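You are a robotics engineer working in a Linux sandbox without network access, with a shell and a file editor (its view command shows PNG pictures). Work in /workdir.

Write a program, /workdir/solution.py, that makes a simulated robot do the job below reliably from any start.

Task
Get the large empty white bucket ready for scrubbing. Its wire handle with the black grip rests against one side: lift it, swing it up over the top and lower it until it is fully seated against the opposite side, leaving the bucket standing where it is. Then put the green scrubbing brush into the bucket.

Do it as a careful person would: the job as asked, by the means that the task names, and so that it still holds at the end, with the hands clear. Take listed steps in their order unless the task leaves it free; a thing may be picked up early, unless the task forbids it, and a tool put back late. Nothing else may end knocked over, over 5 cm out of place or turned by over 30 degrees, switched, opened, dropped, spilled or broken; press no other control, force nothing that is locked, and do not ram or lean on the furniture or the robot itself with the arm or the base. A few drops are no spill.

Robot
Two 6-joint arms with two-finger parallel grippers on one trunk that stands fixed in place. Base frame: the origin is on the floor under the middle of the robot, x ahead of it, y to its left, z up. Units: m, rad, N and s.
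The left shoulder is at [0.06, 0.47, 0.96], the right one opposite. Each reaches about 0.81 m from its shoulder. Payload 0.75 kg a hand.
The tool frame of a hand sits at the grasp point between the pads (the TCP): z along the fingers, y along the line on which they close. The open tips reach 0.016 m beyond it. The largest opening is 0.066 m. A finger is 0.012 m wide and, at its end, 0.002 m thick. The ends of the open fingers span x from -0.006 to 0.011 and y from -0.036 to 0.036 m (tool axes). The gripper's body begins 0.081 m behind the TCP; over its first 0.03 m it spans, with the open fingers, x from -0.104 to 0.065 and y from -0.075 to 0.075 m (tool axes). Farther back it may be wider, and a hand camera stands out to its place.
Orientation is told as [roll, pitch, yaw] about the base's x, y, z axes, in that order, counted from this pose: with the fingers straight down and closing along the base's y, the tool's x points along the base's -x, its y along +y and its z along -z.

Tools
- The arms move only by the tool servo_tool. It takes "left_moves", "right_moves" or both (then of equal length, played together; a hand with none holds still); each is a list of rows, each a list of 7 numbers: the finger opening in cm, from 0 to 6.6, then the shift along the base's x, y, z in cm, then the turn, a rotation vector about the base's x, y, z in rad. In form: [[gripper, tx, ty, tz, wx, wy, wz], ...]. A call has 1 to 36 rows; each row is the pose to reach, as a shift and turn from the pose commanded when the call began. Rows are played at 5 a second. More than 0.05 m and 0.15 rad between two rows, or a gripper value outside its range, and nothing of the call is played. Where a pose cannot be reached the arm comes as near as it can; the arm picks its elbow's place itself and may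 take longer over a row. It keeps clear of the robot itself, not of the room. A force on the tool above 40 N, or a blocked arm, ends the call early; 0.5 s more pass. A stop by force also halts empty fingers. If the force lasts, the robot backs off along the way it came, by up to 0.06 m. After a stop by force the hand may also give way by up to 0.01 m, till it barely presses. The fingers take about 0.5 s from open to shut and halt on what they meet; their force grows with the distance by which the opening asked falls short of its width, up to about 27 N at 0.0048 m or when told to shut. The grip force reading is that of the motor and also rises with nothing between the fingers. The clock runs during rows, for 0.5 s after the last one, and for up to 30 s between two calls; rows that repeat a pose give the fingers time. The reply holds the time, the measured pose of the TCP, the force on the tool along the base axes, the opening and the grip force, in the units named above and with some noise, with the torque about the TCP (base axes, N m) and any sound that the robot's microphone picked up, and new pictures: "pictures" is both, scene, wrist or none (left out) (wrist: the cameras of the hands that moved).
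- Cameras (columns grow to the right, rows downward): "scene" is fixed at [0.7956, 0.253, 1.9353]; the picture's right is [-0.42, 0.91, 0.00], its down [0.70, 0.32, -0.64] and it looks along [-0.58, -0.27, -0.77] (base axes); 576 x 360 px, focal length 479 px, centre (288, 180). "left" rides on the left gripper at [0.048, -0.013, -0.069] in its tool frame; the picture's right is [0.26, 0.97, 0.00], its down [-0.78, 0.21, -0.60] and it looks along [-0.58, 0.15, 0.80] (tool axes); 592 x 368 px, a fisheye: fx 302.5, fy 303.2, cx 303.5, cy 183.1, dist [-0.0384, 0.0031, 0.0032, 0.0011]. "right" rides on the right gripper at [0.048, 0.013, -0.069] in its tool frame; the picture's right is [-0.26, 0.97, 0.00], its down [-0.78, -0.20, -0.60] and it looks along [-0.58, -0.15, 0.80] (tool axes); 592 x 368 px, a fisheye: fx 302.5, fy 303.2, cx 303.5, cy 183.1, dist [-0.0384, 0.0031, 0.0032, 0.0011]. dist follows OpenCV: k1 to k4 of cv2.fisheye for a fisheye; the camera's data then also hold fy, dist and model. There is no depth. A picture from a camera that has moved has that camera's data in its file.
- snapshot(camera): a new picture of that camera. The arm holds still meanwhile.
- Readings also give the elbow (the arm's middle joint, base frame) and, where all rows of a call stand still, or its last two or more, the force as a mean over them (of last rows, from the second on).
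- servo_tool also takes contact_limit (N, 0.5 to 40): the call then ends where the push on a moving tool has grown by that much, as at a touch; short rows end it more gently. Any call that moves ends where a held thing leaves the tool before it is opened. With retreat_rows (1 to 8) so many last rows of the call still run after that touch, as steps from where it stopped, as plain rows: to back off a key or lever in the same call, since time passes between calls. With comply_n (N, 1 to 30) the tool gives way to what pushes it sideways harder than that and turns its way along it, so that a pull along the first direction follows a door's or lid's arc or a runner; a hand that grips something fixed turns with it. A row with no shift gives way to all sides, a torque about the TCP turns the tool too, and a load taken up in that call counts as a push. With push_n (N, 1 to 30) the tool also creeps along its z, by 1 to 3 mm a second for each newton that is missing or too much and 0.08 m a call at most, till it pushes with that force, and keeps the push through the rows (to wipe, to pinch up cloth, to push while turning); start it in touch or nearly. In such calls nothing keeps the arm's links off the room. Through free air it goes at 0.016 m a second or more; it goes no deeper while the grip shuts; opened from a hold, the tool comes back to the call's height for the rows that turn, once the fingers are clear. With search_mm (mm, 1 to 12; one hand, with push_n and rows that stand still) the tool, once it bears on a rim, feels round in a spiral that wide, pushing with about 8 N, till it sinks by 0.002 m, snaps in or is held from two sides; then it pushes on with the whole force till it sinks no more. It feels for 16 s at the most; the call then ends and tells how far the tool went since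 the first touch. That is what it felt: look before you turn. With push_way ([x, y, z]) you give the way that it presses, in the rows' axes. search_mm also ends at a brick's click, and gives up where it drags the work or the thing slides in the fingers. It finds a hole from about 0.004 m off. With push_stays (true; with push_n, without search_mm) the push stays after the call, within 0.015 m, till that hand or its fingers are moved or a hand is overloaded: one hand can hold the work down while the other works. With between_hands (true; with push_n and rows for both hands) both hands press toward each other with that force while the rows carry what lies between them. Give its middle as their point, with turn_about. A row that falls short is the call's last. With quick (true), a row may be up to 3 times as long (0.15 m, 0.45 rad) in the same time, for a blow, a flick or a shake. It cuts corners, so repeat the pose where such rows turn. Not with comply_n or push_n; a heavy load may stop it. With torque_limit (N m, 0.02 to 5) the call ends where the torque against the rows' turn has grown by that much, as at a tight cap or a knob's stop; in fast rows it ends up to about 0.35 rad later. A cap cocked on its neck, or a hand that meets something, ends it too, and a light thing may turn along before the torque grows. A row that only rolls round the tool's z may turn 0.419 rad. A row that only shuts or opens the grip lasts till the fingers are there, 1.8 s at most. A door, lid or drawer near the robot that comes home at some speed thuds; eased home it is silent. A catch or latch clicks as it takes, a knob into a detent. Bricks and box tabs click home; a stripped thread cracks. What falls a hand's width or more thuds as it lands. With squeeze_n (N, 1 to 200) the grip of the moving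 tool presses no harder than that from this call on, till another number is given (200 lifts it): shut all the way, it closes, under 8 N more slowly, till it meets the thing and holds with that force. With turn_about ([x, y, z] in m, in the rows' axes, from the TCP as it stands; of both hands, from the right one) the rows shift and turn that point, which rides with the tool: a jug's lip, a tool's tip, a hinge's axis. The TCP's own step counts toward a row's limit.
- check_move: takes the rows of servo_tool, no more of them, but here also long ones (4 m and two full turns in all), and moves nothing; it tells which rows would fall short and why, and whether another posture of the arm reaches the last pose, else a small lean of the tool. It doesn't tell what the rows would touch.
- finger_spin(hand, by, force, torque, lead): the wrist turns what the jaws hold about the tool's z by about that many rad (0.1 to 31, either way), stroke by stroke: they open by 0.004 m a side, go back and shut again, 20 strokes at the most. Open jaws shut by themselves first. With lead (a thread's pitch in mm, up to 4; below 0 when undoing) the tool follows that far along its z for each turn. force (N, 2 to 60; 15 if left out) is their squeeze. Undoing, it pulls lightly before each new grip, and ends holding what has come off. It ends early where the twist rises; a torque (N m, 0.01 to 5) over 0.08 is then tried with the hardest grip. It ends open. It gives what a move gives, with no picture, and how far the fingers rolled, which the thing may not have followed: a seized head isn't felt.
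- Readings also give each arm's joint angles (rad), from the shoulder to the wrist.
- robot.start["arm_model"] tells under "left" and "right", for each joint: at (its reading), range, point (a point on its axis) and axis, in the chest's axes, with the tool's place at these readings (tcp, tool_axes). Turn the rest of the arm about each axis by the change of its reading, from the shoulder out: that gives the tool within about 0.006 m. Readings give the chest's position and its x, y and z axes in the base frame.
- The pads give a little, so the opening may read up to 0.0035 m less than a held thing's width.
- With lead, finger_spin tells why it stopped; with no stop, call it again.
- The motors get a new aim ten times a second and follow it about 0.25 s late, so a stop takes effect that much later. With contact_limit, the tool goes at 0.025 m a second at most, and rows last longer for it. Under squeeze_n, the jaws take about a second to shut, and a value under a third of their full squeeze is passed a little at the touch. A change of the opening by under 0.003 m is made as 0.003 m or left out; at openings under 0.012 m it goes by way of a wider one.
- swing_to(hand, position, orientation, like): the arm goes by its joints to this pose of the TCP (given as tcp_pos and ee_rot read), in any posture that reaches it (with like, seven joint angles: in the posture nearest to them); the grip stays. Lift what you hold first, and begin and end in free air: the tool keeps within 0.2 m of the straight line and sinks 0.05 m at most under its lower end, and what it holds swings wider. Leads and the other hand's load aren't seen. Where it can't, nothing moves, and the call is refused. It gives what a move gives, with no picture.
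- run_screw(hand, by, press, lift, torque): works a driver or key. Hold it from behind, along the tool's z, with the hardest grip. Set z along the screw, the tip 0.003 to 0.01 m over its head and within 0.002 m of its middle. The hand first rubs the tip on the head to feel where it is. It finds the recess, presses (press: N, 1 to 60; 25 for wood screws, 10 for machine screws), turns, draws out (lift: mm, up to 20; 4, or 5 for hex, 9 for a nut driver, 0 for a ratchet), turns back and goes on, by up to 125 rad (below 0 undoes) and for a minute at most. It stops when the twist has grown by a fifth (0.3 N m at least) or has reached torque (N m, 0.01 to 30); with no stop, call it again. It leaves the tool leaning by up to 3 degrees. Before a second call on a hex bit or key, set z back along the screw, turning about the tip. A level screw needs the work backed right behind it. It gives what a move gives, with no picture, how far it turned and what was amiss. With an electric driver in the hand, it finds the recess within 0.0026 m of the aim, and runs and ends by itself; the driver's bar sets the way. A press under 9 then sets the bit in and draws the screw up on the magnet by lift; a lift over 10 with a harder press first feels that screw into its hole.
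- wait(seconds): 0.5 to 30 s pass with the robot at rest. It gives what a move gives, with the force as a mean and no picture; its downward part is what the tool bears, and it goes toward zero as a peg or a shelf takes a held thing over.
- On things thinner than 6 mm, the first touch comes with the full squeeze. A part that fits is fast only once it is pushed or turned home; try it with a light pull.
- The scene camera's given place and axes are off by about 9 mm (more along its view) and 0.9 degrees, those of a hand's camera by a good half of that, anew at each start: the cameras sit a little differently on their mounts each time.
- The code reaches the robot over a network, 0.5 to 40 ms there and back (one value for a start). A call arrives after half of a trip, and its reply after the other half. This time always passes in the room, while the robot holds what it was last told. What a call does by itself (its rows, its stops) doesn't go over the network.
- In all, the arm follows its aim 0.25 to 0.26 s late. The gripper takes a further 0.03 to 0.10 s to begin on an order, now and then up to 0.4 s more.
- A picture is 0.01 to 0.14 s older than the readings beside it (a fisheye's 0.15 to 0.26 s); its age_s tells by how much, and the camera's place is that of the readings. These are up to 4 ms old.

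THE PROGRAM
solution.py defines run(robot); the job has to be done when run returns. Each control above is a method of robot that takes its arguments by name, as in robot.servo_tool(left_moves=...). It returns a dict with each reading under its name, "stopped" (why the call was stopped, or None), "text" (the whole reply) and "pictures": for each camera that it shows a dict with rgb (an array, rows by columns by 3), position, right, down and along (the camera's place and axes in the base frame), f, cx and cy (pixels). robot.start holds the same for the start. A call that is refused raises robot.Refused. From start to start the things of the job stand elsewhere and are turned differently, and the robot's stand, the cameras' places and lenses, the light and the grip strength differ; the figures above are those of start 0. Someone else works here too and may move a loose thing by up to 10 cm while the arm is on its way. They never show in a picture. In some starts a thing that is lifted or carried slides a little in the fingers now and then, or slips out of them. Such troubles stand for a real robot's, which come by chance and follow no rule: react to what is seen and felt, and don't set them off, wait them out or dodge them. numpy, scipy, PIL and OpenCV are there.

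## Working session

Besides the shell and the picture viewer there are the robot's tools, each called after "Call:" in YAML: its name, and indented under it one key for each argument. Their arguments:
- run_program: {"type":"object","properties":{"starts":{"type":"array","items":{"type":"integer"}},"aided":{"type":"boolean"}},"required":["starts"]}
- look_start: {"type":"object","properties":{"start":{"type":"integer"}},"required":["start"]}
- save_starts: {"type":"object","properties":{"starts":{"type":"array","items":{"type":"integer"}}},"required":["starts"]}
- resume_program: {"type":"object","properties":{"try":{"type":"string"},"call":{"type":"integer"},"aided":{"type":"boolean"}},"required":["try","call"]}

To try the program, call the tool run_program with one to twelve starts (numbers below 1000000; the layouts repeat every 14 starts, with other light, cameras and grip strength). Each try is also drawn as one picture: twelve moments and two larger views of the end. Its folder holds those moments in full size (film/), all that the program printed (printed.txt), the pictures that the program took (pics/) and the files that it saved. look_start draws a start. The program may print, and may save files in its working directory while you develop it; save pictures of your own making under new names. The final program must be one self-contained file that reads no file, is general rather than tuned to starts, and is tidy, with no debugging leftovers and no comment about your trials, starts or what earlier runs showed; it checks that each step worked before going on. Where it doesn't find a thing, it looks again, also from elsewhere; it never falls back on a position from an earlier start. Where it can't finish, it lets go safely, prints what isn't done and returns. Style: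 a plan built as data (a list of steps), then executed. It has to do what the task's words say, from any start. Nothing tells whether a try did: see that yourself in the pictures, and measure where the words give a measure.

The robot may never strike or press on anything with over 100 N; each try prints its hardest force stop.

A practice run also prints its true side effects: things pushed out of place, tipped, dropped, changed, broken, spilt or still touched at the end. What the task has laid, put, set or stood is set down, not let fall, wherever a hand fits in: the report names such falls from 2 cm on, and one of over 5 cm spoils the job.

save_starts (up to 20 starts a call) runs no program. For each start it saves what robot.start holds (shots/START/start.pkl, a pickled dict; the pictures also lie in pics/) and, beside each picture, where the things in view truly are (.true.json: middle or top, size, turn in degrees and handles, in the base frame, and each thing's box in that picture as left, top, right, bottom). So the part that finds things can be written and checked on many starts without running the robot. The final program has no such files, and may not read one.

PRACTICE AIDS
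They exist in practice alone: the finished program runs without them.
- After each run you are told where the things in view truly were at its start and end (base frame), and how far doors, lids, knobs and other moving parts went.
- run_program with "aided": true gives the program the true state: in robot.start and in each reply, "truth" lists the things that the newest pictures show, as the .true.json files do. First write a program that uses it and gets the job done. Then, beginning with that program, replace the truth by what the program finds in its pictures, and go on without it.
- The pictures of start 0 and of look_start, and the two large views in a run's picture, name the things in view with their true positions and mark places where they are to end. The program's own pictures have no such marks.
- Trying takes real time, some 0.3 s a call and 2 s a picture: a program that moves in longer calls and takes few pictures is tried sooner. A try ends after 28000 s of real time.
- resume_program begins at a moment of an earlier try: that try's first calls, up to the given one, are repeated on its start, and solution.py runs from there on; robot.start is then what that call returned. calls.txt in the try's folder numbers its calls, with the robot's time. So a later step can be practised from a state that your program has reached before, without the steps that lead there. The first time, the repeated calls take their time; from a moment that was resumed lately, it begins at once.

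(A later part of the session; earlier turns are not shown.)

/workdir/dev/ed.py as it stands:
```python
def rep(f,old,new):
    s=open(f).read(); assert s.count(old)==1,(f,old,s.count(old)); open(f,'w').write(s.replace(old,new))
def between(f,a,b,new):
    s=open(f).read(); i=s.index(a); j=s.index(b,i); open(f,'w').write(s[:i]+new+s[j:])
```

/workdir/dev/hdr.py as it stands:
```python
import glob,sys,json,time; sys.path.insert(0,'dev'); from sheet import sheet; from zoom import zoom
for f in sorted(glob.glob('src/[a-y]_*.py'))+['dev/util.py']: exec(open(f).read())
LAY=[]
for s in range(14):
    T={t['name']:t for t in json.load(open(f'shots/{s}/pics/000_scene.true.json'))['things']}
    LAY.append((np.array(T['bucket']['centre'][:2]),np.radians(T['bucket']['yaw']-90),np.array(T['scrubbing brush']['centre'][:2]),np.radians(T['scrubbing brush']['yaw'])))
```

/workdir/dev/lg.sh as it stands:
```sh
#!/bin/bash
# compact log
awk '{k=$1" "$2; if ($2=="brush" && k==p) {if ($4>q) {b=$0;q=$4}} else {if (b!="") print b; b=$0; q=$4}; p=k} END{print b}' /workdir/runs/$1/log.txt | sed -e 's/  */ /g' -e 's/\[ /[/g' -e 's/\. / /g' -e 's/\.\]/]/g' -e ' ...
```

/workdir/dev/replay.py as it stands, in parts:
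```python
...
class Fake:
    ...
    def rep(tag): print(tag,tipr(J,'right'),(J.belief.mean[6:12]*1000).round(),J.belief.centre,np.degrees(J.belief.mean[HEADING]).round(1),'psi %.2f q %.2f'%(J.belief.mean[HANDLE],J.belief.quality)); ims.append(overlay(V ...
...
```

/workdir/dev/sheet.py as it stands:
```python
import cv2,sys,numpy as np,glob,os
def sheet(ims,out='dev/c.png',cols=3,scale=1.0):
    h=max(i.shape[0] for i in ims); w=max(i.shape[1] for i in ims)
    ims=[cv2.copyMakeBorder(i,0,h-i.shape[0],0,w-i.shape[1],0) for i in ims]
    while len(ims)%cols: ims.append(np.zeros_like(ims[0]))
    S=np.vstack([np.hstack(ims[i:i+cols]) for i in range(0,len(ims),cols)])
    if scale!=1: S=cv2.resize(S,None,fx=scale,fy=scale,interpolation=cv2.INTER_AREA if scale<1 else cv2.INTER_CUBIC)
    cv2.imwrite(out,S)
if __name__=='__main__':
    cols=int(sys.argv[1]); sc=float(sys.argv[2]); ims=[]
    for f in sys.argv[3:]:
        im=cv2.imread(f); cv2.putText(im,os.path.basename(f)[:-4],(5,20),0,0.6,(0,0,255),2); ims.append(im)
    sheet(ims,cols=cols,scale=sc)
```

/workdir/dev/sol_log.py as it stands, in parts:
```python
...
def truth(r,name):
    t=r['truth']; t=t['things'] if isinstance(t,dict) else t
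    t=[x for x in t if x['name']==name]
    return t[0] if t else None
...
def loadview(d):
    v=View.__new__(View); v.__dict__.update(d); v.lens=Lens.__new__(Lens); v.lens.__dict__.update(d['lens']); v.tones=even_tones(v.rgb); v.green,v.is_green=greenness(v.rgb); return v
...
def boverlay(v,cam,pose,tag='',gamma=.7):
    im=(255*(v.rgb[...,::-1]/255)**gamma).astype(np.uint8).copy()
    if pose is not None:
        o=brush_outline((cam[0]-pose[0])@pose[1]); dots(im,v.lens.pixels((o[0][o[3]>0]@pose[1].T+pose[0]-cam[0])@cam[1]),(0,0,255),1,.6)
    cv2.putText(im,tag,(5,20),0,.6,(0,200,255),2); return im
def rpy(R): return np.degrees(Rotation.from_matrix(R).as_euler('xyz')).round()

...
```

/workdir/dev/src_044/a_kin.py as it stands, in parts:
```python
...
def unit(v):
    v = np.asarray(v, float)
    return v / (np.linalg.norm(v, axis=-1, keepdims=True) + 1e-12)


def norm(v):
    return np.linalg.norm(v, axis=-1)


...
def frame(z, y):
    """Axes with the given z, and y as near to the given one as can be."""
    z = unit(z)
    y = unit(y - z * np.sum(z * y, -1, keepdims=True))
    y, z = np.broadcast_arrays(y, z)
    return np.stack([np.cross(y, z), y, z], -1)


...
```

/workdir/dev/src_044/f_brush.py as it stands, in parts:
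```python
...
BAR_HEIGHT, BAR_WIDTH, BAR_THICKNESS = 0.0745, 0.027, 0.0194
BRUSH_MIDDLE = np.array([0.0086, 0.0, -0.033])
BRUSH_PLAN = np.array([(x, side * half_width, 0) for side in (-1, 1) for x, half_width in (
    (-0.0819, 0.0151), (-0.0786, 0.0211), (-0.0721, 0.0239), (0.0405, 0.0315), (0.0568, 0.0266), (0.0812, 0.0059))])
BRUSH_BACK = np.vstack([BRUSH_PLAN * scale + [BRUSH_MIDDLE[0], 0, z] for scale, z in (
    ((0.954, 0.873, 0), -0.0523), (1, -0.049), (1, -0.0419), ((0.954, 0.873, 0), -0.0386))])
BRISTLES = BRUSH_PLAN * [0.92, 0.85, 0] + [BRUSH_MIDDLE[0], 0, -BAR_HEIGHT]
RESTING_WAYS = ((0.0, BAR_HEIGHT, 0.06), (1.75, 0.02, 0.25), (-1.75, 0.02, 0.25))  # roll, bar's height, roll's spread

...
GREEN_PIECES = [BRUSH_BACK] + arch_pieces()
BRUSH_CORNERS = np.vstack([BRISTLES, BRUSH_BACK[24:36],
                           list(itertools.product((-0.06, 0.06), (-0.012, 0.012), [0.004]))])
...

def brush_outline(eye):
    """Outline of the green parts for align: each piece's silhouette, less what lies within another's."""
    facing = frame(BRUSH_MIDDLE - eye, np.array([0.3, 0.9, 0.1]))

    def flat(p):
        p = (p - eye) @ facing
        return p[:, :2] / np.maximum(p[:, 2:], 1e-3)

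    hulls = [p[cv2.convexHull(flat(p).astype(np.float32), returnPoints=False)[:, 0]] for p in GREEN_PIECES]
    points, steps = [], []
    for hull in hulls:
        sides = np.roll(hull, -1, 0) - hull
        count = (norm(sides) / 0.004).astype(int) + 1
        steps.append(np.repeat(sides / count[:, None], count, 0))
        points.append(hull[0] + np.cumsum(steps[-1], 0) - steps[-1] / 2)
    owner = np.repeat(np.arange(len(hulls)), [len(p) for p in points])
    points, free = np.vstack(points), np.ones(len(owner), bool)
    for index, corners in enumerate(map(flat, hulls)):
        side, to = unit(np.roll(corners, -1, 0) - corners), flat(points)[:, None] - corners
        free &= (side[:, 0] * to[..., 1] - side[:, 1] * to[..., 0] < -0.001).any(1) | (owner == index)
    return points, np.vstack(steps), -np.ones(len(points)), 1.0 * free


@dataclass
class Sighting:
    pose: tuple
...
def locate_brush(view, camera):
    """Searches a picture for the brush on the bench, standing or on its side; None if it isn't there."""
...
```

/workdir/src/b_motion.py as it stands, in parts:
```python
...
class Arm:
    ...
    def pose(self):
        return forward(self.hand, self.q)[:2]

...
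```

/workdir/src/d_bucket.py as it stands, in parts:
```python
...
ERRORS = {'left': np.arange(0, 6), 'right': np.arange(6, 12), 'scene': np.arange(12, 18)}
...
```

```bash
cd /workdir; dev/lg.sh 048_start5009 | tail -120; cat runs/048_start5009/calls.txt | sed -n 90,140p | cut -c1-200
```

```text
== get the arms ready None
== find the bucket 1.5
 orient q 0.65 lead 32
 1 found q 0.65 r [-0 -20 -15 44 55 45] > r 309.6 z 459.6 psi -0.04 [0.373 -0.094] 191 | psi -0.05 [0.381, -0.079] 192 t0
== reach for the handle 7.6
 swing left -1 1 0.8 0.0 0.3 [0.87, 0.86]
 hyp [psi -0.04 s 94.3 q 0.61] [psi -0.04 s 83.5 q 0.61]
 2 look q 0.61 l [-10 -9 -19 -16 -1 7] r 303.0 z 453.0 > r 311.7 z 464.3 psi -0.04 [0.372 -0.081] 192 | psi -0.05 [0.381, -0.079] 192 t0
 swing left -1 1 0.6 0.0 0.6 [0.87, 0.86]
 hyp [psi -0.04 s 51.3 q 0.66] [psi -0.04 s 41.8 q 0.67]
 3 look q 0.66 l [-20 23 -24 -6 -8 26] r 206.9 z 294.7 > r 210.6 z 283.5 psi -0.04 [0.375 -0.083] 191 | psi -0.05 [0.381, -0.079] 192 t0
== lift the handle 27.9
 hyp [psi -0.04 s 51.4 q 0.66] [psi -0.04 s 40.1 q 0.66]
 4 look q 0.66 l [-24 16 -18 -5 -11 29] r 150.2 z 290.0 > r 153.3 z 292.2 psi -0.04 [0.376 -0.085] 191 | psi -0.05 [0.381, -0.079] 192 t0
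 hyp [psi -0.05 s 10.7 q 0.57] [psi 0.41 s 84.1 q 0.63] [psi -0.05 s -1.9 q 0.56] [psi 0.41 s 72.8 q 0.63]
 5 look q 0.63 l [-25 12 -14 -6 -14 30] r 135.7 z 286.3 > r 135.8 z 287.1 psi 0.41 [0.375 -0.085] 191 | psi 0.41 [0.381, -0.079] 192 t0
== swing the handle over the top 47.5
 hyp [psi -0.06 s 33.8 q 0.61] [psi 0.95 s 36.2 q 0.56] [psi 1.02 s 86.2 q 0.64] [psi 1.21 s 35.8 q 0.47] [psi 3.19 s 37.9 q 0.78] [psi -0.06 s 24.9 q 0.64] [psi 0.95 s 27.0 q
 6 look q 0.64 l [-24 6 -11 1 -8 20] r 138.4 z 341.5 > r 139.6 z 343.2 psi 1.02 [0.375 -0.083] 191 | psi 1.02 [0.381, -0.079] 192 t0
 hyp [psi -0.05 s 33.5 q 0.73] [psi 1.78 s 49.9 q 0.66] [psi 1.97 s 70.8 q 0.56] [psi 2.11 s 33.2 q 0.50] [psi 3.19 s 43.5 q 0.61] [psi -0.05 s 27.1 q 0.75] [psi 1.72 s 38.8 q
 7 look q 0.56 l [-9 21 -26 -22 -7 31] r 135.0 z 349.8 > r 140.7 z 349.8 psi 1.97 [0.376 -0.09 ] 191 | psi 1.95 [0.381, -0.079] 192 t0
 hyp [psi -0.05 s 27.3 q 0.66] [psi 2.16 s 21.9 q 0.39] [psi 2.33 s 75.4 q 0.57] [psi 2.67 s 28.1 q 0.41] [psi 3.19 s 33.3 q 0.53] [psi -0.05 s 17.3 q 0.68] [psi 2.31 s 68.2 q
 8 look q 0.57 l [-13 13 -23 -1 -6 30] r 137.9 z 325.5 > r 136.4 z 325.0 psi 2.33 [0.376 -0.086] 191 | psi 2.33 [0.381, -0.079] 192 t0
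 hyp [psi -0.05 s 20.6 q 0.56] [psi 2.70 s 60.9 q 0.50] [psi 2.70 s 62.7 q 0.50] [psi 2.89 s 35.5 q 0.44] [psi 3.19 s 0.9 q 0.43] [psi -0.05 s 12.6 q 0.60] [psi 2.70 s 56.3 q 
 9 look q 0.50 l [-11 11 -22 -4 -2 21] r 135.7 z 287.2 > r 135.9 z 287.7 psi 2.70 [0.374 -0.086] 191 | psi 2.71 [0.381, -0.078] 192 t0
== lower the handle till it is seated 66.6
 hyp [psi 2.88 s 79.3 q 0.59] [psi 3.19 s 16.1 q 0.52] [psi 2.88 s 77.4 q 0.61] [psi 3.20 s 2.7 q 0.50]
10 look q 0.59 l [-12 5 -16 -1 -5 12] r 142.4 z 272.3 > r 141.9 z 273.1 psi 2.88 [0.375 -0.084] 191 | psi 2.89 [0.381, -0.078] 192 t0
 hyp [psi 3.03 s 70.2 q 0.59] [psi 3.20 s 15.5 q 0.50] [psi 3.03 s 59.5 q 0.59] [psi 3.20 s 5.0 q 0.50]
11 look q 0.59 l [-12 6 -18 -0 -3 11] r 145.1 z 259.2 > r 145.8 z 258.9 psi 3.03 [0.376 -0.085] 190 | psi 3.03 [0.381, -0.078] 192 t0
 hyp [psi 2.94 s 42.5 q 0.46] [psi 3.19 s 80.6 q 0.69] [psi 2.93 s 32.1 q 0.46] [psi 3.19 s 69.4 q 0.68]
12 look q 0.69 l [-12 7 -11 -6 -16 14] r 186.6 z 255.4 > r 187.0 z 255.3 psi 3.19 [0.375 -0.084] 191 | psi 3.19 [0.381, -0.078] 192 t0
== see the handle seated 82.3
 hyp [psi -0.05 s 47.4 q 0.48] [psi 3.19 s 84.3 q 0.58] [psi -0.05 s 35.5 q 0.49] [psi 3.19 s 73.2 q 0.58]
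13 look q 0.58 l [-13 2 -19 -5 -8 14] r 301.1 z 450.2 > r 305.7 z 453.5 psi 3.19 [0.374 -0.083] 191 | psi 3.19 [0.381, -0.078] 192 t0
 hyp [psi -0.06 s 20.7 q 0.45] [psi 3.19 s 59.5 q 0.56] [psi -0.05 s 15.0 q 0.46] [psi 3.19 s 52.1 q 0.58]
14 look q 0.56 r [-12 -11 -34 53 32 76] r 298.6 z 451.3 > r 305.2 z 458.2 psi 3.19 [0.375 -0.081] 191 | psi 3.19 [0.381, -0.078] 192 t0
== find the brush 95.1
16 locate ('q 0.76', ([0.475, 0.304, 0.905]), ([1., -0., -30])) | brush [0.473, 0.309, 0.902] yaw -29 tilt 0 low 0.860
== pick up the brush 102.3
 take l end-1 t58 cam-in
17 brush q 0.73 l d [11 1 11] [-1 -1 -0] at [0.485 0.298 0.915] [-0 -2 -30] gap 0.0646 | brush [0.473, 0.309, 0.902] yaw -29 tilt 0 low 0.860
18 brush q 0.74 l d [0 -1 -0] [0 -0 -0] at [0.485 0.297 0.915] [-0 -2 -30] gap 0.0646 | brush [0.473, 0.309, 0.902] yaw -29 tilt 0 low 0.860
19 brush q 0.75 l d [-1 0 -1] [0 -0 0] at [0.484 0.298 0.914] [0 -2 -30] gap 0.0646 | brush [0.473, 0.309, 0.902] yaw -29 tilt 0 low 0.860
20 brush q 0.67 l d [0 -1 -1] [0 0 -0] at [0.485 0.297 0.913] [0 -2 -30] gap 0.0555 | brush [0.473, 0.309, 0.902] yaw -29 tilt 0 low 0.860
Could not pick up the brush: the brush slipped out of the hand.
== back off 134.3
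== find the brush 138.4
23 locate ('q 0.46', ([0.496, 0.387, 0.882]), ([-102., -8., -39])) | brush [0.491, 0.391, 0.886] yaw -38 tilt 106 low 0.839
== pick up the brush 149.4
Could not pick up the brush: there is no way to take the brush from where it lies to the floor of the bucket.
== back off 149.4
== find the brush 160.4
25 locate ('q 0.46', ([0.495, 0.387, 0.883]), ([-102., -7., -39])) | brush [0.491, 0.391, 0.886] yaw -38 tilt 106 low 0.839
== pick up the brush 166.1
 take l end-1 t45 cam-out
26 brush q 0.51 l d [7 -5 -2] [-4 -0 3] at [0.5 0.383 0.891] [-106 -4 -40] gap 0.0657 | brush [0.491, 0.391, 0.886] yaw -38 tilt 106 low 0.839
27 brush q 0.50 l d [-0 -0 -0] [0 0 0] at [0.5 0.383 0.891] [-106 -4 -40] gap 0.0657 | brush [0.492, 0.39, 0.886] yaw -39 tilt 106 low 0.839
28 brush q 0.24 l d [1 -5 -1] [1 3 1] at [0.5 0.384 0.896] [-105 -4 -42] gap 0.0365 | brush [0.528, 0.362, 0.886] yaw -44 tilt 106 low 0.839
 !! servo_tool stopped in row 1 (left hand): the force on the tool passed its limit at 40 N (the readings are from after the stop); the commanded pose is now the measured one 
Could not pick up the brush: the brush slipped out of the hand.
== back off 196.7
== find the brush 203.8
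31 locate ('q 0.45', ([0.548, 0.348, 0.862]), ([-101., 2., -45])) | brush [0.532, 0.36, 0.886] yaw -45 tilt 106 low 0.839
== pick up the brush 211.2
Could not pick up the brush: there is no way to take the brush from where it lies to the floor of the bucket.
== back off 211.2
== find the brush 222.0
33 locate ('q 0.45', ([0.549, 0.348, 0.861]), ([-101., 1., -45])) | brush [0.532, 0.36, 0.886] yaw -45 tilt 106 low 0.839
== pick up the brush 228.2
Could not pick up the brush: there is no way to take the brush from where it lies to the floor of the bucket.
== back off 228.2
== find the brush 239.4
35 locate ('q 0.46', ([0.536, 0.355, 0.883]), ([-103., -7., -46])) | brush [0.532, 0.36, 0.886] yaw -45 tilt 106 low 0.839
== pick up the brush 245.9
Could not pick up the brush: there is no way to take the brush from where it lies to the floor of the bucket.
== back off 245.9
== find the brush 256.9
37 locate ('q 0.46', ([0.535, 0.355, 0.883]), ([-103., -6., -46])) | brush [0.532, 0.36, 0.886] yaw -45 tilt 106 low 0.839
== pick up the brush 263.3
Could not pick up the brush: there is no way to take the brush from where it lies to the floor of the bucket.
== back off 263.3
== take the hands clear 274.9
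Not done: pick up the brush; get the brush into the better hand; bring the brush over the bucket; set the brush down in the bucket; see the brush in the bucket; take the hands
90 137.1 s servo_tool
91 138.4 s servo_tool
92 144.2 s servo_tool
93 145.5 s servo_tool
94 146.5 s wait
95 146.5 s snapshot
96 148.4 s servo_tool
97 149.4 s wait
98 149.4 s snapshot
99 160.4 s wait
100 162.2 s servo_tool
101 163.2 s wait
102 163.2 s snapshot
103 165.1 s servo_tool
104 166.1 s wait
105 166.1 s snapshot
106 179.8 s servo_tool
107 180.8 s wait
108 180.8 s snapshot
109 182.8 s servo_tool
110 183.8 s wait
111 183.8 s snapshot
112 185.2 s servo_tool
113 186.7 s servo_tool
114 187.8 s servo_tool
115 188.7 s servo_tool
116 189.7 s wait
117 189.7 s snapshot
118 190.7 s servo_tool
119 191.6 s servo_tool
120 192.5 s servo_tool
121 193.2 s servo_tool
122 194.0 s swing_to
123 195.7 s servo_tool
124 196.7 s wait
125 196.7 s snapshot
126 198.2 s wait
127 200.0 s servo_tool
128 201.7 s servo_tool
129 203.8 s servo_tool
130 207.0 s servo_tool
131 208.0 s wait
132 208.0 s snapshot
133 210.2 s servo_tool
134 211.2 s wait
135 211.2 s snapshot
136 222.0 s wait
137 224.1 s servo_tool
138 225.1 s wait
139 225.1 s snapshot
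140 227.2 s servo_tool
```

```bash
cd /workdir; python3 dev/sheet.py 3 1.0 runs/048_start5009/fit23.jpg runs/048_start5009/fit26.jpg runs/048_start5009/fit27.jpg runs/048_start5009/fit28.jpg runs/048_start5009/fit31.jpg runs/048_start5009/fit35.jpg; sed -n 70,92p runs/048_start5009/calls.txt
```

```text
70 118.8 s servo_tool
71 119.9 s servo_tool
72 121.0 s wait
73 121.0 s snapshot
74 122.0 s servo_tool
75 123.0 s wait
76 123.0 s snapshot
77 124.6 s servo_tool
78 125.6 s wait
79 125.6 s snapshot
80 127.0 s servo_tool
81 128.6 s servo_tool
82 129.6 s wait
83 129.7 s snapshot
84 130.4 s servo_tool
85 131.7 s servo_tool
86 133.3 s servo_tool
87 134.3 s wait
88 134.3 s snapshot
89 135.8 s wait
90 137.1 s servo_tool
91 138.4 s servo_tool
92 144.2 s servo_tool
```

View /workdir/dev/c.png

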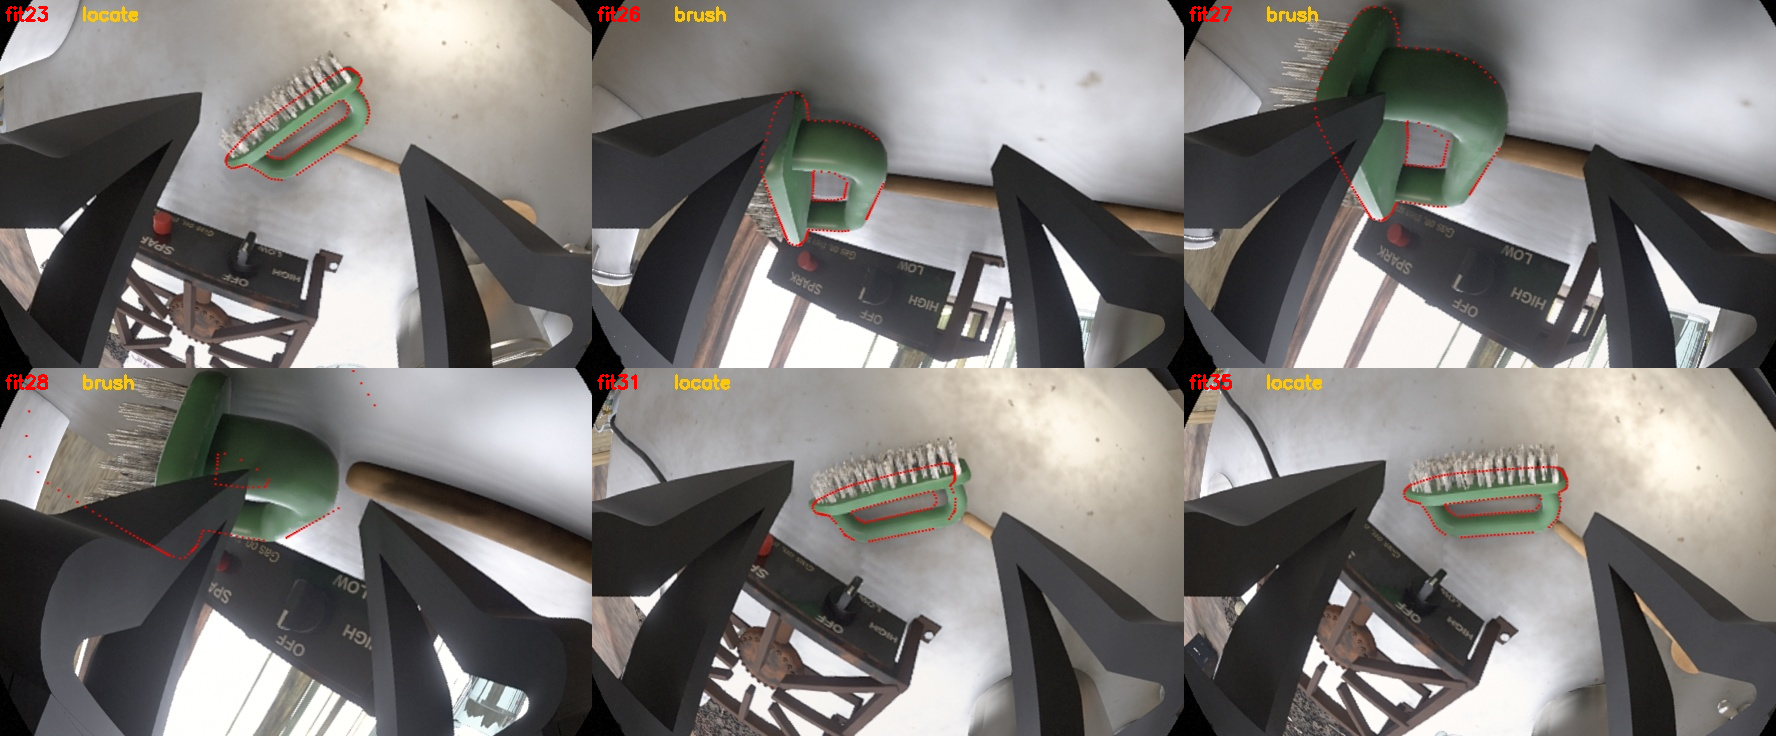

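```bash
cd /workdir; cat > dev/t.py <<'E'
from ed import *
rep('src/f_brush.py','''RESTING_WAYS = ((0.0, BAR_HEIGHT, 0.06), (1.75, 0.02, 0.25), (-1.75, 0.02, 0.25))  # roll, bar's height, roll's spread''',
'''RESTING_WAYS = ((0.0, BAR_HEIGHT, 0.06), (1.85, 0.017, 0.2), (-1.85, 0.017, 0.2))  # roll, bar's height, roll's spread''')
between('src/f_brush.py','def brush_outline(eye):','@dataclass\nclass Sighting','''def brush_outline(eye):
    """Outline of the green parts for align: each piece's silhouette, less what another piece or the bristles hide."""
    facing = frame(BRUSH_MIDDLE - eye, np.array([0.3, 0.9, 0.1]))

    def flat(p):
        p = (p - eye) @ facing
        return p[:, :2] / np.maximum(p[:, 2:], 1e-3)

    pieces = GREEN_PIECES + ([BRISTLES] if eye[2] < BRISTLES[:, 2].max() else [])
    hulls = [p[cv2.convexHull(flat(p).astype(np.float32), returnPoints=False)[:, 0]] for p in pieces]
    points, steps = [], []
    for hull in hulls[:len(GREEN_PIECES)]:
        sides = np.roll(hull, -1, 0) - hull
        count = (norm(sides) / 0.004).astype(int) + 1
        steps.append(np.repeat(sides / count[:, None], count, 0))
        points.append(hull[0] + np.cumsum(steps[-1], 0) - steps[-1] / 2)
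    owner = np.repeat(np.arange(len(points)), [len(p) for p in points])
    points, free = np.vstack(points), np.ones(len(owner), bool)
    for index, corners in enumerate(map(flat, hulls)):
        side, to = unit(np.roll(corners, -1, 0) - corners), flat(points)[:, None] - corners
        free &= (side[:, 0] * to[..., 1] - side[:, 1] * to[..., 0] < -0.001).any(1) | (owner == index)
    return points, np.vstack(steps), -np.ones(len(points)), 1.0 * free


''')
rep('src/f_brush.py','''BRISTLES = BRUSH_PLAN * [0.92, 0.85, 0] + [BRUSH_MIDDLE[0], 0, -BAR_HEIGHT]''',
'''BRISTLES = np.vstack([BRUSH_PLAN * [0.92, 0.85, 0] + [BRUSH_MIDDLE[0], 0, z] for z in (-BAR_HEIGHT, -0.0523)])''')
rep('src/f_brush.py','np.vstack([BRISTLES, BRUSH_BACK[24:36],','np.vstack([BRISTLES[:12], BRUSH_BACK[24:36],')
E
cd dev; python3 -c "
import os; os.chdir('..'); import sys; sys.path.insert(0,'dev'); exec(open('dev/t.py').read())"; cd ..; sed -n 1,60p src/d_bucket.py | grep -n "class View" ; grep -n "class View" -A32 src/d_bucket.py; cat dev/replay.py
```

```text
133:class View:
134-    """A picture, and its camera's pose as a function of that camera's errors."""
135-
136-    def __init__(self, picture, arm=None, mount=None):
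137-        self.rgb, self.lens = picture['rgb'], Lens(picture)
138-        self.name = arm.hand if arm else 'scene'
139-        self.q, self.mount = arm and arm.read_q, mount
140-        self.given = np.array(picture['position']), frame(picture['along'], picture['down'])
141-        self.tones = even_tones(self.rgb)
142-        self.green, self.is_green = greenness(self.rgb)
143-        self.blind = blind_spots(self.lens, self.rgb.shape[:2], mount, arm and arm.opening)
144-
145-    def pose(self, errors):
146-        if self.name == 'scene':
147-            return shifted(self.given, errors)
148-        tcp, axes = forward(self.name, self.q + errors)[:2]
149-        return tcp + axes @ self.mount[0], axes @ self.mount[1]
150-
151-    def pixels(self, errors, points):
152-        position, axes = self.pose(errors)
153-        return self.lens.pixels((points - position) @ axes)
154-
155-
156-class Belief:
157-    def __init__(self):
158-        self.mean = np.zeros(22)
159-        self.mean[PLACE], self.mean[HANDLE] = BENCH_MIDDLE, RESTING
160-        self.cov = np.diag(np.r_[JOINT_ERROR, JOINT_ERROR, [0.007] * 3, [0.01] * 3, 0.03, 0.03, 0.2, 0.005] ** 2)
161-        self.last_q = {}
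162-        self.quality, self.support = 0.0, -np.inf
163-
164-    @property
165-    def centre(self):
exec(open('dev/hdr.py').read())
import os
class Fake:
    class Refused(Exception): pass
def make(run):
    P=f'runs/{run}/pics/'
    start={'pictures':{n:loadpic(P+f'000_{n}.png') for n in ('left','right','scene')}}
    home=np.array([0,-0.337,1.584,0.002,1.901,0])
    given={}
    for h in OTHER:
        start[h+'_joint angles']=list(np.insert(home*READING_SIGN[h],2,0)); start[h+'_finger_gap']=0.066
        p=start['pictures'][h]; cam=np.array(p['position']),frame(p['along'],p['down'])
        given[h]=chained(inverted(forward(h,home)[:2]),cam)
    r=Fake(); r.start=start; J=Job(r); J.settle=lambda *a:None
    def show(name,flip=1):
        p=loadpic(P+name+'.png'); h=name.split('_')[1]
        if h!='scene':
            tool=chained((np.array(p['position']),frame(p['along'],p['down'])),inverted(given[h]))
            q=inverse(h,*tool,flip)[0]; J.arms[h].reading={h+'_joint angles':list(np.insert(q*READING_SIGN[h],2,0)),h+'_finger_gap':0.066}
        r.snapshot=lambda camera:{'pictures':{h:p}}
    return J,show
_best=best
def best(bs):
    bs=list(bs)
    if sys._getframe(1).f_code.co_name=='look_at_bucket':
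        print('   hyp',' '.join('[psi %.2f s %.1f q %.2f]'%(b.mean[HANDLE],b.support,b.quality) for b in bs))
    return _best(bs)
def tipr(s,hand):
    B=s.belief; A=s.arms[hand]; p,R=A.pose; T=np.array([p+R@[xx,y*A.opening/2,.016] for y in (1,-1) for xx in(-.001,.004,.0088)])-[*B.centre,TABLE]; T=T[np.argsort(T[:,2])][:3]
    return 'r %.1f z %.1f'%(norm(T-HINGE_HEIGHT*Z).min()*1000,T[1,2]*1000)
if __name__=='__main__':
    J,show=make('044_start5015'); print([m[1] for m in J.mounts.values()]); ims=[]
    _p=J.picture
    def pic(n):
        global V; V=_p(n); return V
    J.picture=pic
    def rep(tag): print(tag,tipr(J,'right'),(J.belief.mean[6:12]*1000).round(),J.belief.centre,np.degrees(J.belief.mean[HEADING]).round(1),'psi %.2f q %.2f'%(J.belief.mean[HANDLE],J.belief.quality)); ims.append(overlay(V,J.belief,tag))
    show('004_scene'); J.believe(locate_bucket(J.belief.supposing(HEADING,np.pi,.5),J.picture('scene')))
    show('007_right'); v=J.picture('right'); b,lead=orient_bucket(J.belief,v,locate_bucket(J.belief,v)); J.believe(b); rep('007')
    J.swing=choose_swing(J.belief,OTHER); print(J.swing)
    show('011_right'); J.look_at_bucket('right',reaches=(40,20,8,3)); rep('011')
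    show('016_right'); J.look_at_bucket('right'); rep('016')
    show('021_right'); J.look_at_bucket('right',least=.4); rep('021')
    raised=J.swing.angle_at(CLEAR_OF_RIM,False); print(raised)
    show('031_right'); J.look_at_wire(RESTING,raised); rep('031')
    show('035_right'); J.look_at_wire(RESTING,.8,1,1.2,SEATED); rep('035')
    sheet(ims,cols=3,scale=1)
```

```bash
cd /workdir; cat > dev/loc.py <<'E'
exec(open('dev/hdr.py').read())
ims=[]
for f in sorted(glob.glob('runs/04[3-9]*/log.pkl')+glob.glob('runs/05*/log.pkl')):
    if len(sys.argv)>1 and not any(a in f for a in sys.argv[1:]): continue
    L=pickle.load(open(f,'rb'))
    for i,(d,b,t,step) in enumerate(L):
        if step!='find the brush' or d['name']=='scene' or t is None: continue
        T=truth({'truth':t},'scrubbing brush')
        if T is None: continue
        v=loadview(d); cam=v.pose(b['mean'][ERRORS[v.name]]); t0=time.time(); S=locate_brush(v,cam)
        print(f[5:-8],i,S and ('q %.2f'%S.quality,((S.pose[0]+S.pose[1]@BRUSH_MIDDLE-T['centre'])*1000).round(),rpy(S.pose[1])),'true',T['centre'],T['yaw'],T['tilt'],'%.1fs'%(time.time()-t0))
        if T['tilt']>30: ims.append(boverlay(v,cam,S and S.pose,f[5:-8]))
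if ims: sheet(ims[:9],cols=3,scale=1)
E
python3 dev/loc.py
```

```text
045_start5007 16 ('q 0.75', array([-2., 13.,  0.]), array([  1.,   0., -68.])) true [0.494, 0.234, 0.902] -69.0 0 1.3s
045_start5007 23 None true [0.281, 0.111, 0.026] 97.0 106 0.0s
045_start5007 24 None true [0.281, 0.111, 0.026] 97.0 106 0.0s
045_start5007 25 None true [0.281, 0.111, 0.026] 97.0 106 0.0s
045_start5007 26 None true [0.281, 0.111, 0.026] 97.0 106 0.0s
045_start5007 27 None true [0.281, 0.111, 0.026] 97.0 106 0.0s
045_start5007 28 None true [0.281, 0.111, 0.026] 97.0 106 0.0s
045_start5007 30 None true [0.281, 0.111, 0.026] 97.0 106 0.0s
045_start5007 31 None true [0.281, 0.111, 0.026] 97.0 106 0.0s
045_start5007 32 None true [0.281, 0.111, 0.026] 97.0 106 0.0s
045_start5007 33 None true [0.281, 0.111, 0.026] 97.0 106 0.0s
045_start5007 34 None true [0.281, 0.111, 0.026] 97.0 106 0.0s
045_start5007 35 None true [0.281, 0.111, 0.026] 97.0 106 0.0s
045_start5007 37 None true [0.281, 0.111, 0.026] 97.0 106 0.0s
045_start5007 38 None true [0.281, 0.111, 0.026] 97.0 106 0.0s
045_start5007 39 None true [0.281, 0.111, 0.026] 97.0 106 0.0s
045_start5007 40 None true [0.281, 0.111, 0.026] 97.0 106 0.0s
045_start5007 41 None true [0.281, 0.111, 0.026] 97.0 106 0.0s
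045_start5007 42 None true [0.281, 0.111, 0.026] 97.0 106 0.0s
045_start5007 44 None true [0.281, 0.111, 0.026] 97.0 106 0.0s
045_start5007 45 None true [0.281, 0.111, 0.026] 97.0 106 0.0s
045_start5007 46 None true [0.281, 0.111, 0.026] 97.0 106 0.0s
045_start5007 47 None true [0.281, 0.111, 0.026] 97.0 106 0.0s
045_start5007 48 None true [0.281, 0.111, 0.026] 97.0 106 0.0s
045_start5007 49 None true [0.281, 0.111, 0.026] 97.0 106 0.0s
045_start5007 51 None true [0.281, 0.111, 0.026] 97.0 106 0.0s
045_start5007 52 None true [0.281, 0.111, 0.026] 97.0 106 0.0s
045_start5007 53 None true [0.281, 0.111, 0.026] 97.0 106 0.0s
045_start5007 54 None true [0.281, 0.111, 0.026] 97.0 106 0.0s
045_start5007 55 None true [0.281, 0.111, 0.026] 97.0 106 0.0s
045_start5007 56 None true [0.281, 0.111, 0.026] 97.0 106 0.0s
045_start5007 58 None true [0.281, 0.111, 0.026] 97.0 106 0.0s
045_start5007 59 None true [0.281, 0.111, 0.026] 97.0 106 0.0s
045_start5007 60 None true [0.281, 0.111, 0.026] 97.0 106 0.0s
045_start5007 61 None true [0.281, 0.111, 0.026] 97.0 106 0.0s
045_start5007 62 None true [0.281, 0.111, 0.026] 97.0 106 0.0s
045_start5007 63 None true [0.281, 0.111, 0.026] 97.0 106 0.0s
045_start5007 65 None true [0.281, 0.111, 0.026] 97.0 106 0.0s
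045_start5007 66 None true [0.281, 0.111, 0.026] 97.0 106 0.0s
045_start5007 67 None true [0.281, 0.111, 0.026] 97.0 106 0.0s
045_start5007 68 None true [0.281, 0.111, 0.026] 97.0 106 0.0s
045_start5007 69 None true [0.281, 0.111, 0.026] 97.0 106 0.0s
045_start5007 70 None true [0.281, 0.111, 0.026] 97.0 106 0.0s
045_start5009 16 ('q 0.75', array([-0., -3.,  0.]), array([  0.,  -1., -30.])) true [0.473, 0.309, 0.902] -29.0 0 1.3s
045_start5009 21 ('q 0.75', array([ 0., -3.,  1.]), array([  0.,  -0., -31.])) true [0.468, 0.311, 0.902] -30.0 0 1.4s
045_start5009 26 ('q 0.75', array([ 1., -2., -0.]), array([  0.,  -1., -39.])) true [0.453, 0.333, 0.902] -38.0 0 1.4s
045_start5015 16 ('q 0.65', array([-5.,  0., -1.]), array([ -1.,  -3., -55.])) true [0.387, 0.36, 0.902] -54.0 0 1.4s
048_start201 16 ('q 0.73', array([-12.,  -3.,   3.]), array([  2.,  -2., 174.])) true [0.431, 0.307, 0.902] 177.0 0 1.3s
048_start201 23 ('q 0.53', array([-14.,   1.,  -3.]), array([100.,  -7., -51.])) true [0.38, 0.248, 0.886] -48.0 106 1.4s
048_start202 16 ('q 0.75', array([-3.,  4., -5.]), array([ -0.,  -0., 157.])) true [0.38, 0.24, 0.902] 156.0 0 1.4s
048_start202 20 ('q 0.75', array([-5.,  4., -6.]), array([  0.,   0., 151.])) true [0.381, 0.336, 0.902] 150.0 0 1.3s
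048_start205 16 ('q 0.73', array([ 2., 14., -0.]), array([  2.,  -1., -68.])) true [0.494, 0.234, 0.902] -69.0 0 1.3s
048_start205 22 ('q 0.76', array([ 4., 12.,  2.]), array([ 0., -1.,  2.])) true [0.44, 0.247, 0.902] 0.0 0 1.3s
048_start3014 17 ('q 0.72', array([ 3., 19., -0.]), array([ 0., -1., 73.])) true [0.391, 0.277, 0.902] 71.0 0 1.4s
048_start3017 16 ('q 0.75', array([-1.,  5., -0.]), array([  -1.,    2., -155.])) true [0.368, 0.398, 0.902] -157.0 0 1.3s
048_start3021 16 ('q 0.77', array([-0., -4., -4.]), array([ -1.,   0., -30.])) true [0.473, 0.309, 0.902] -29.0 0 1.3s
048_start3021 21 ('q 0.77', array([ 0., -3., -5.]), array([  0.,  -0., -46.])) true [0.461, 0.316, 0.902] -45.0 0 1.4s
048_start5007 16 ('q 0.74', array([ 0., 13.,  0.]), array([  0.,  -1., -67.])) true [0.494, 0.234, 0.902] -69.0 0 1.3s
048_start5009 16 ('q 0.76', array([ 2., -5.,  3.]), array([  1.,  -0., -30.])) true [0.473, 0.309, 0.902] -29.0 0 1.4s
048_start5009 23 ('q 0.61', array([ 5., -4., -4.]), array([-102.,   -9.,  -39.])) true [0.491, 0.391, 0.886] -38.0 106 1.4s
048_start5009 25 ('q 0.61', array([ 4., -4., -4.]), array([-102.,   -8.,  -39.])) true [0.491, 0.391, 0.886] -38.0 106 1.4s
048_start5009 31 ('q 0.60', array([ 3., -5., -3.]), array([-103.,   -7.,  -47.])) true [0.532, 0.36, 0.886] -45.0 106 1.4s
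048_start5009 33 ('q 0.61', array([ 4., -5., -3.]), array([-103.,   -7.,  -47.])) true [0.532, 0.36, 0.886] -45.0 106 1.4s
048_start5009 35 ('q 0.61', array([ 4., -5., -3.]), array([-103.,   -7.,  -47.])) true [0.532, 0.36, 0.886] -45.0 106 1.4s
048_start5009 37 ('q 0.62', array([ 4., -4., -4.]), array([-103.,   -8.,  -47.])) true [0.532, 0.36, 0.886] -45.0 106 1.3s
048_start5014 16 ('q 0.73', array([1., 5., 2.]), array([ -0.,  -0., 153.])) true [0.336, 0.31, 0.902] 152.0 0 1.3s
048_start5015 16 ('q 0.65', array([-5.,  2., -1.]), array([ -1.,  -3., -55.])) true [0.387, 0.36, 0.902] -54.0 0 1.4s
```

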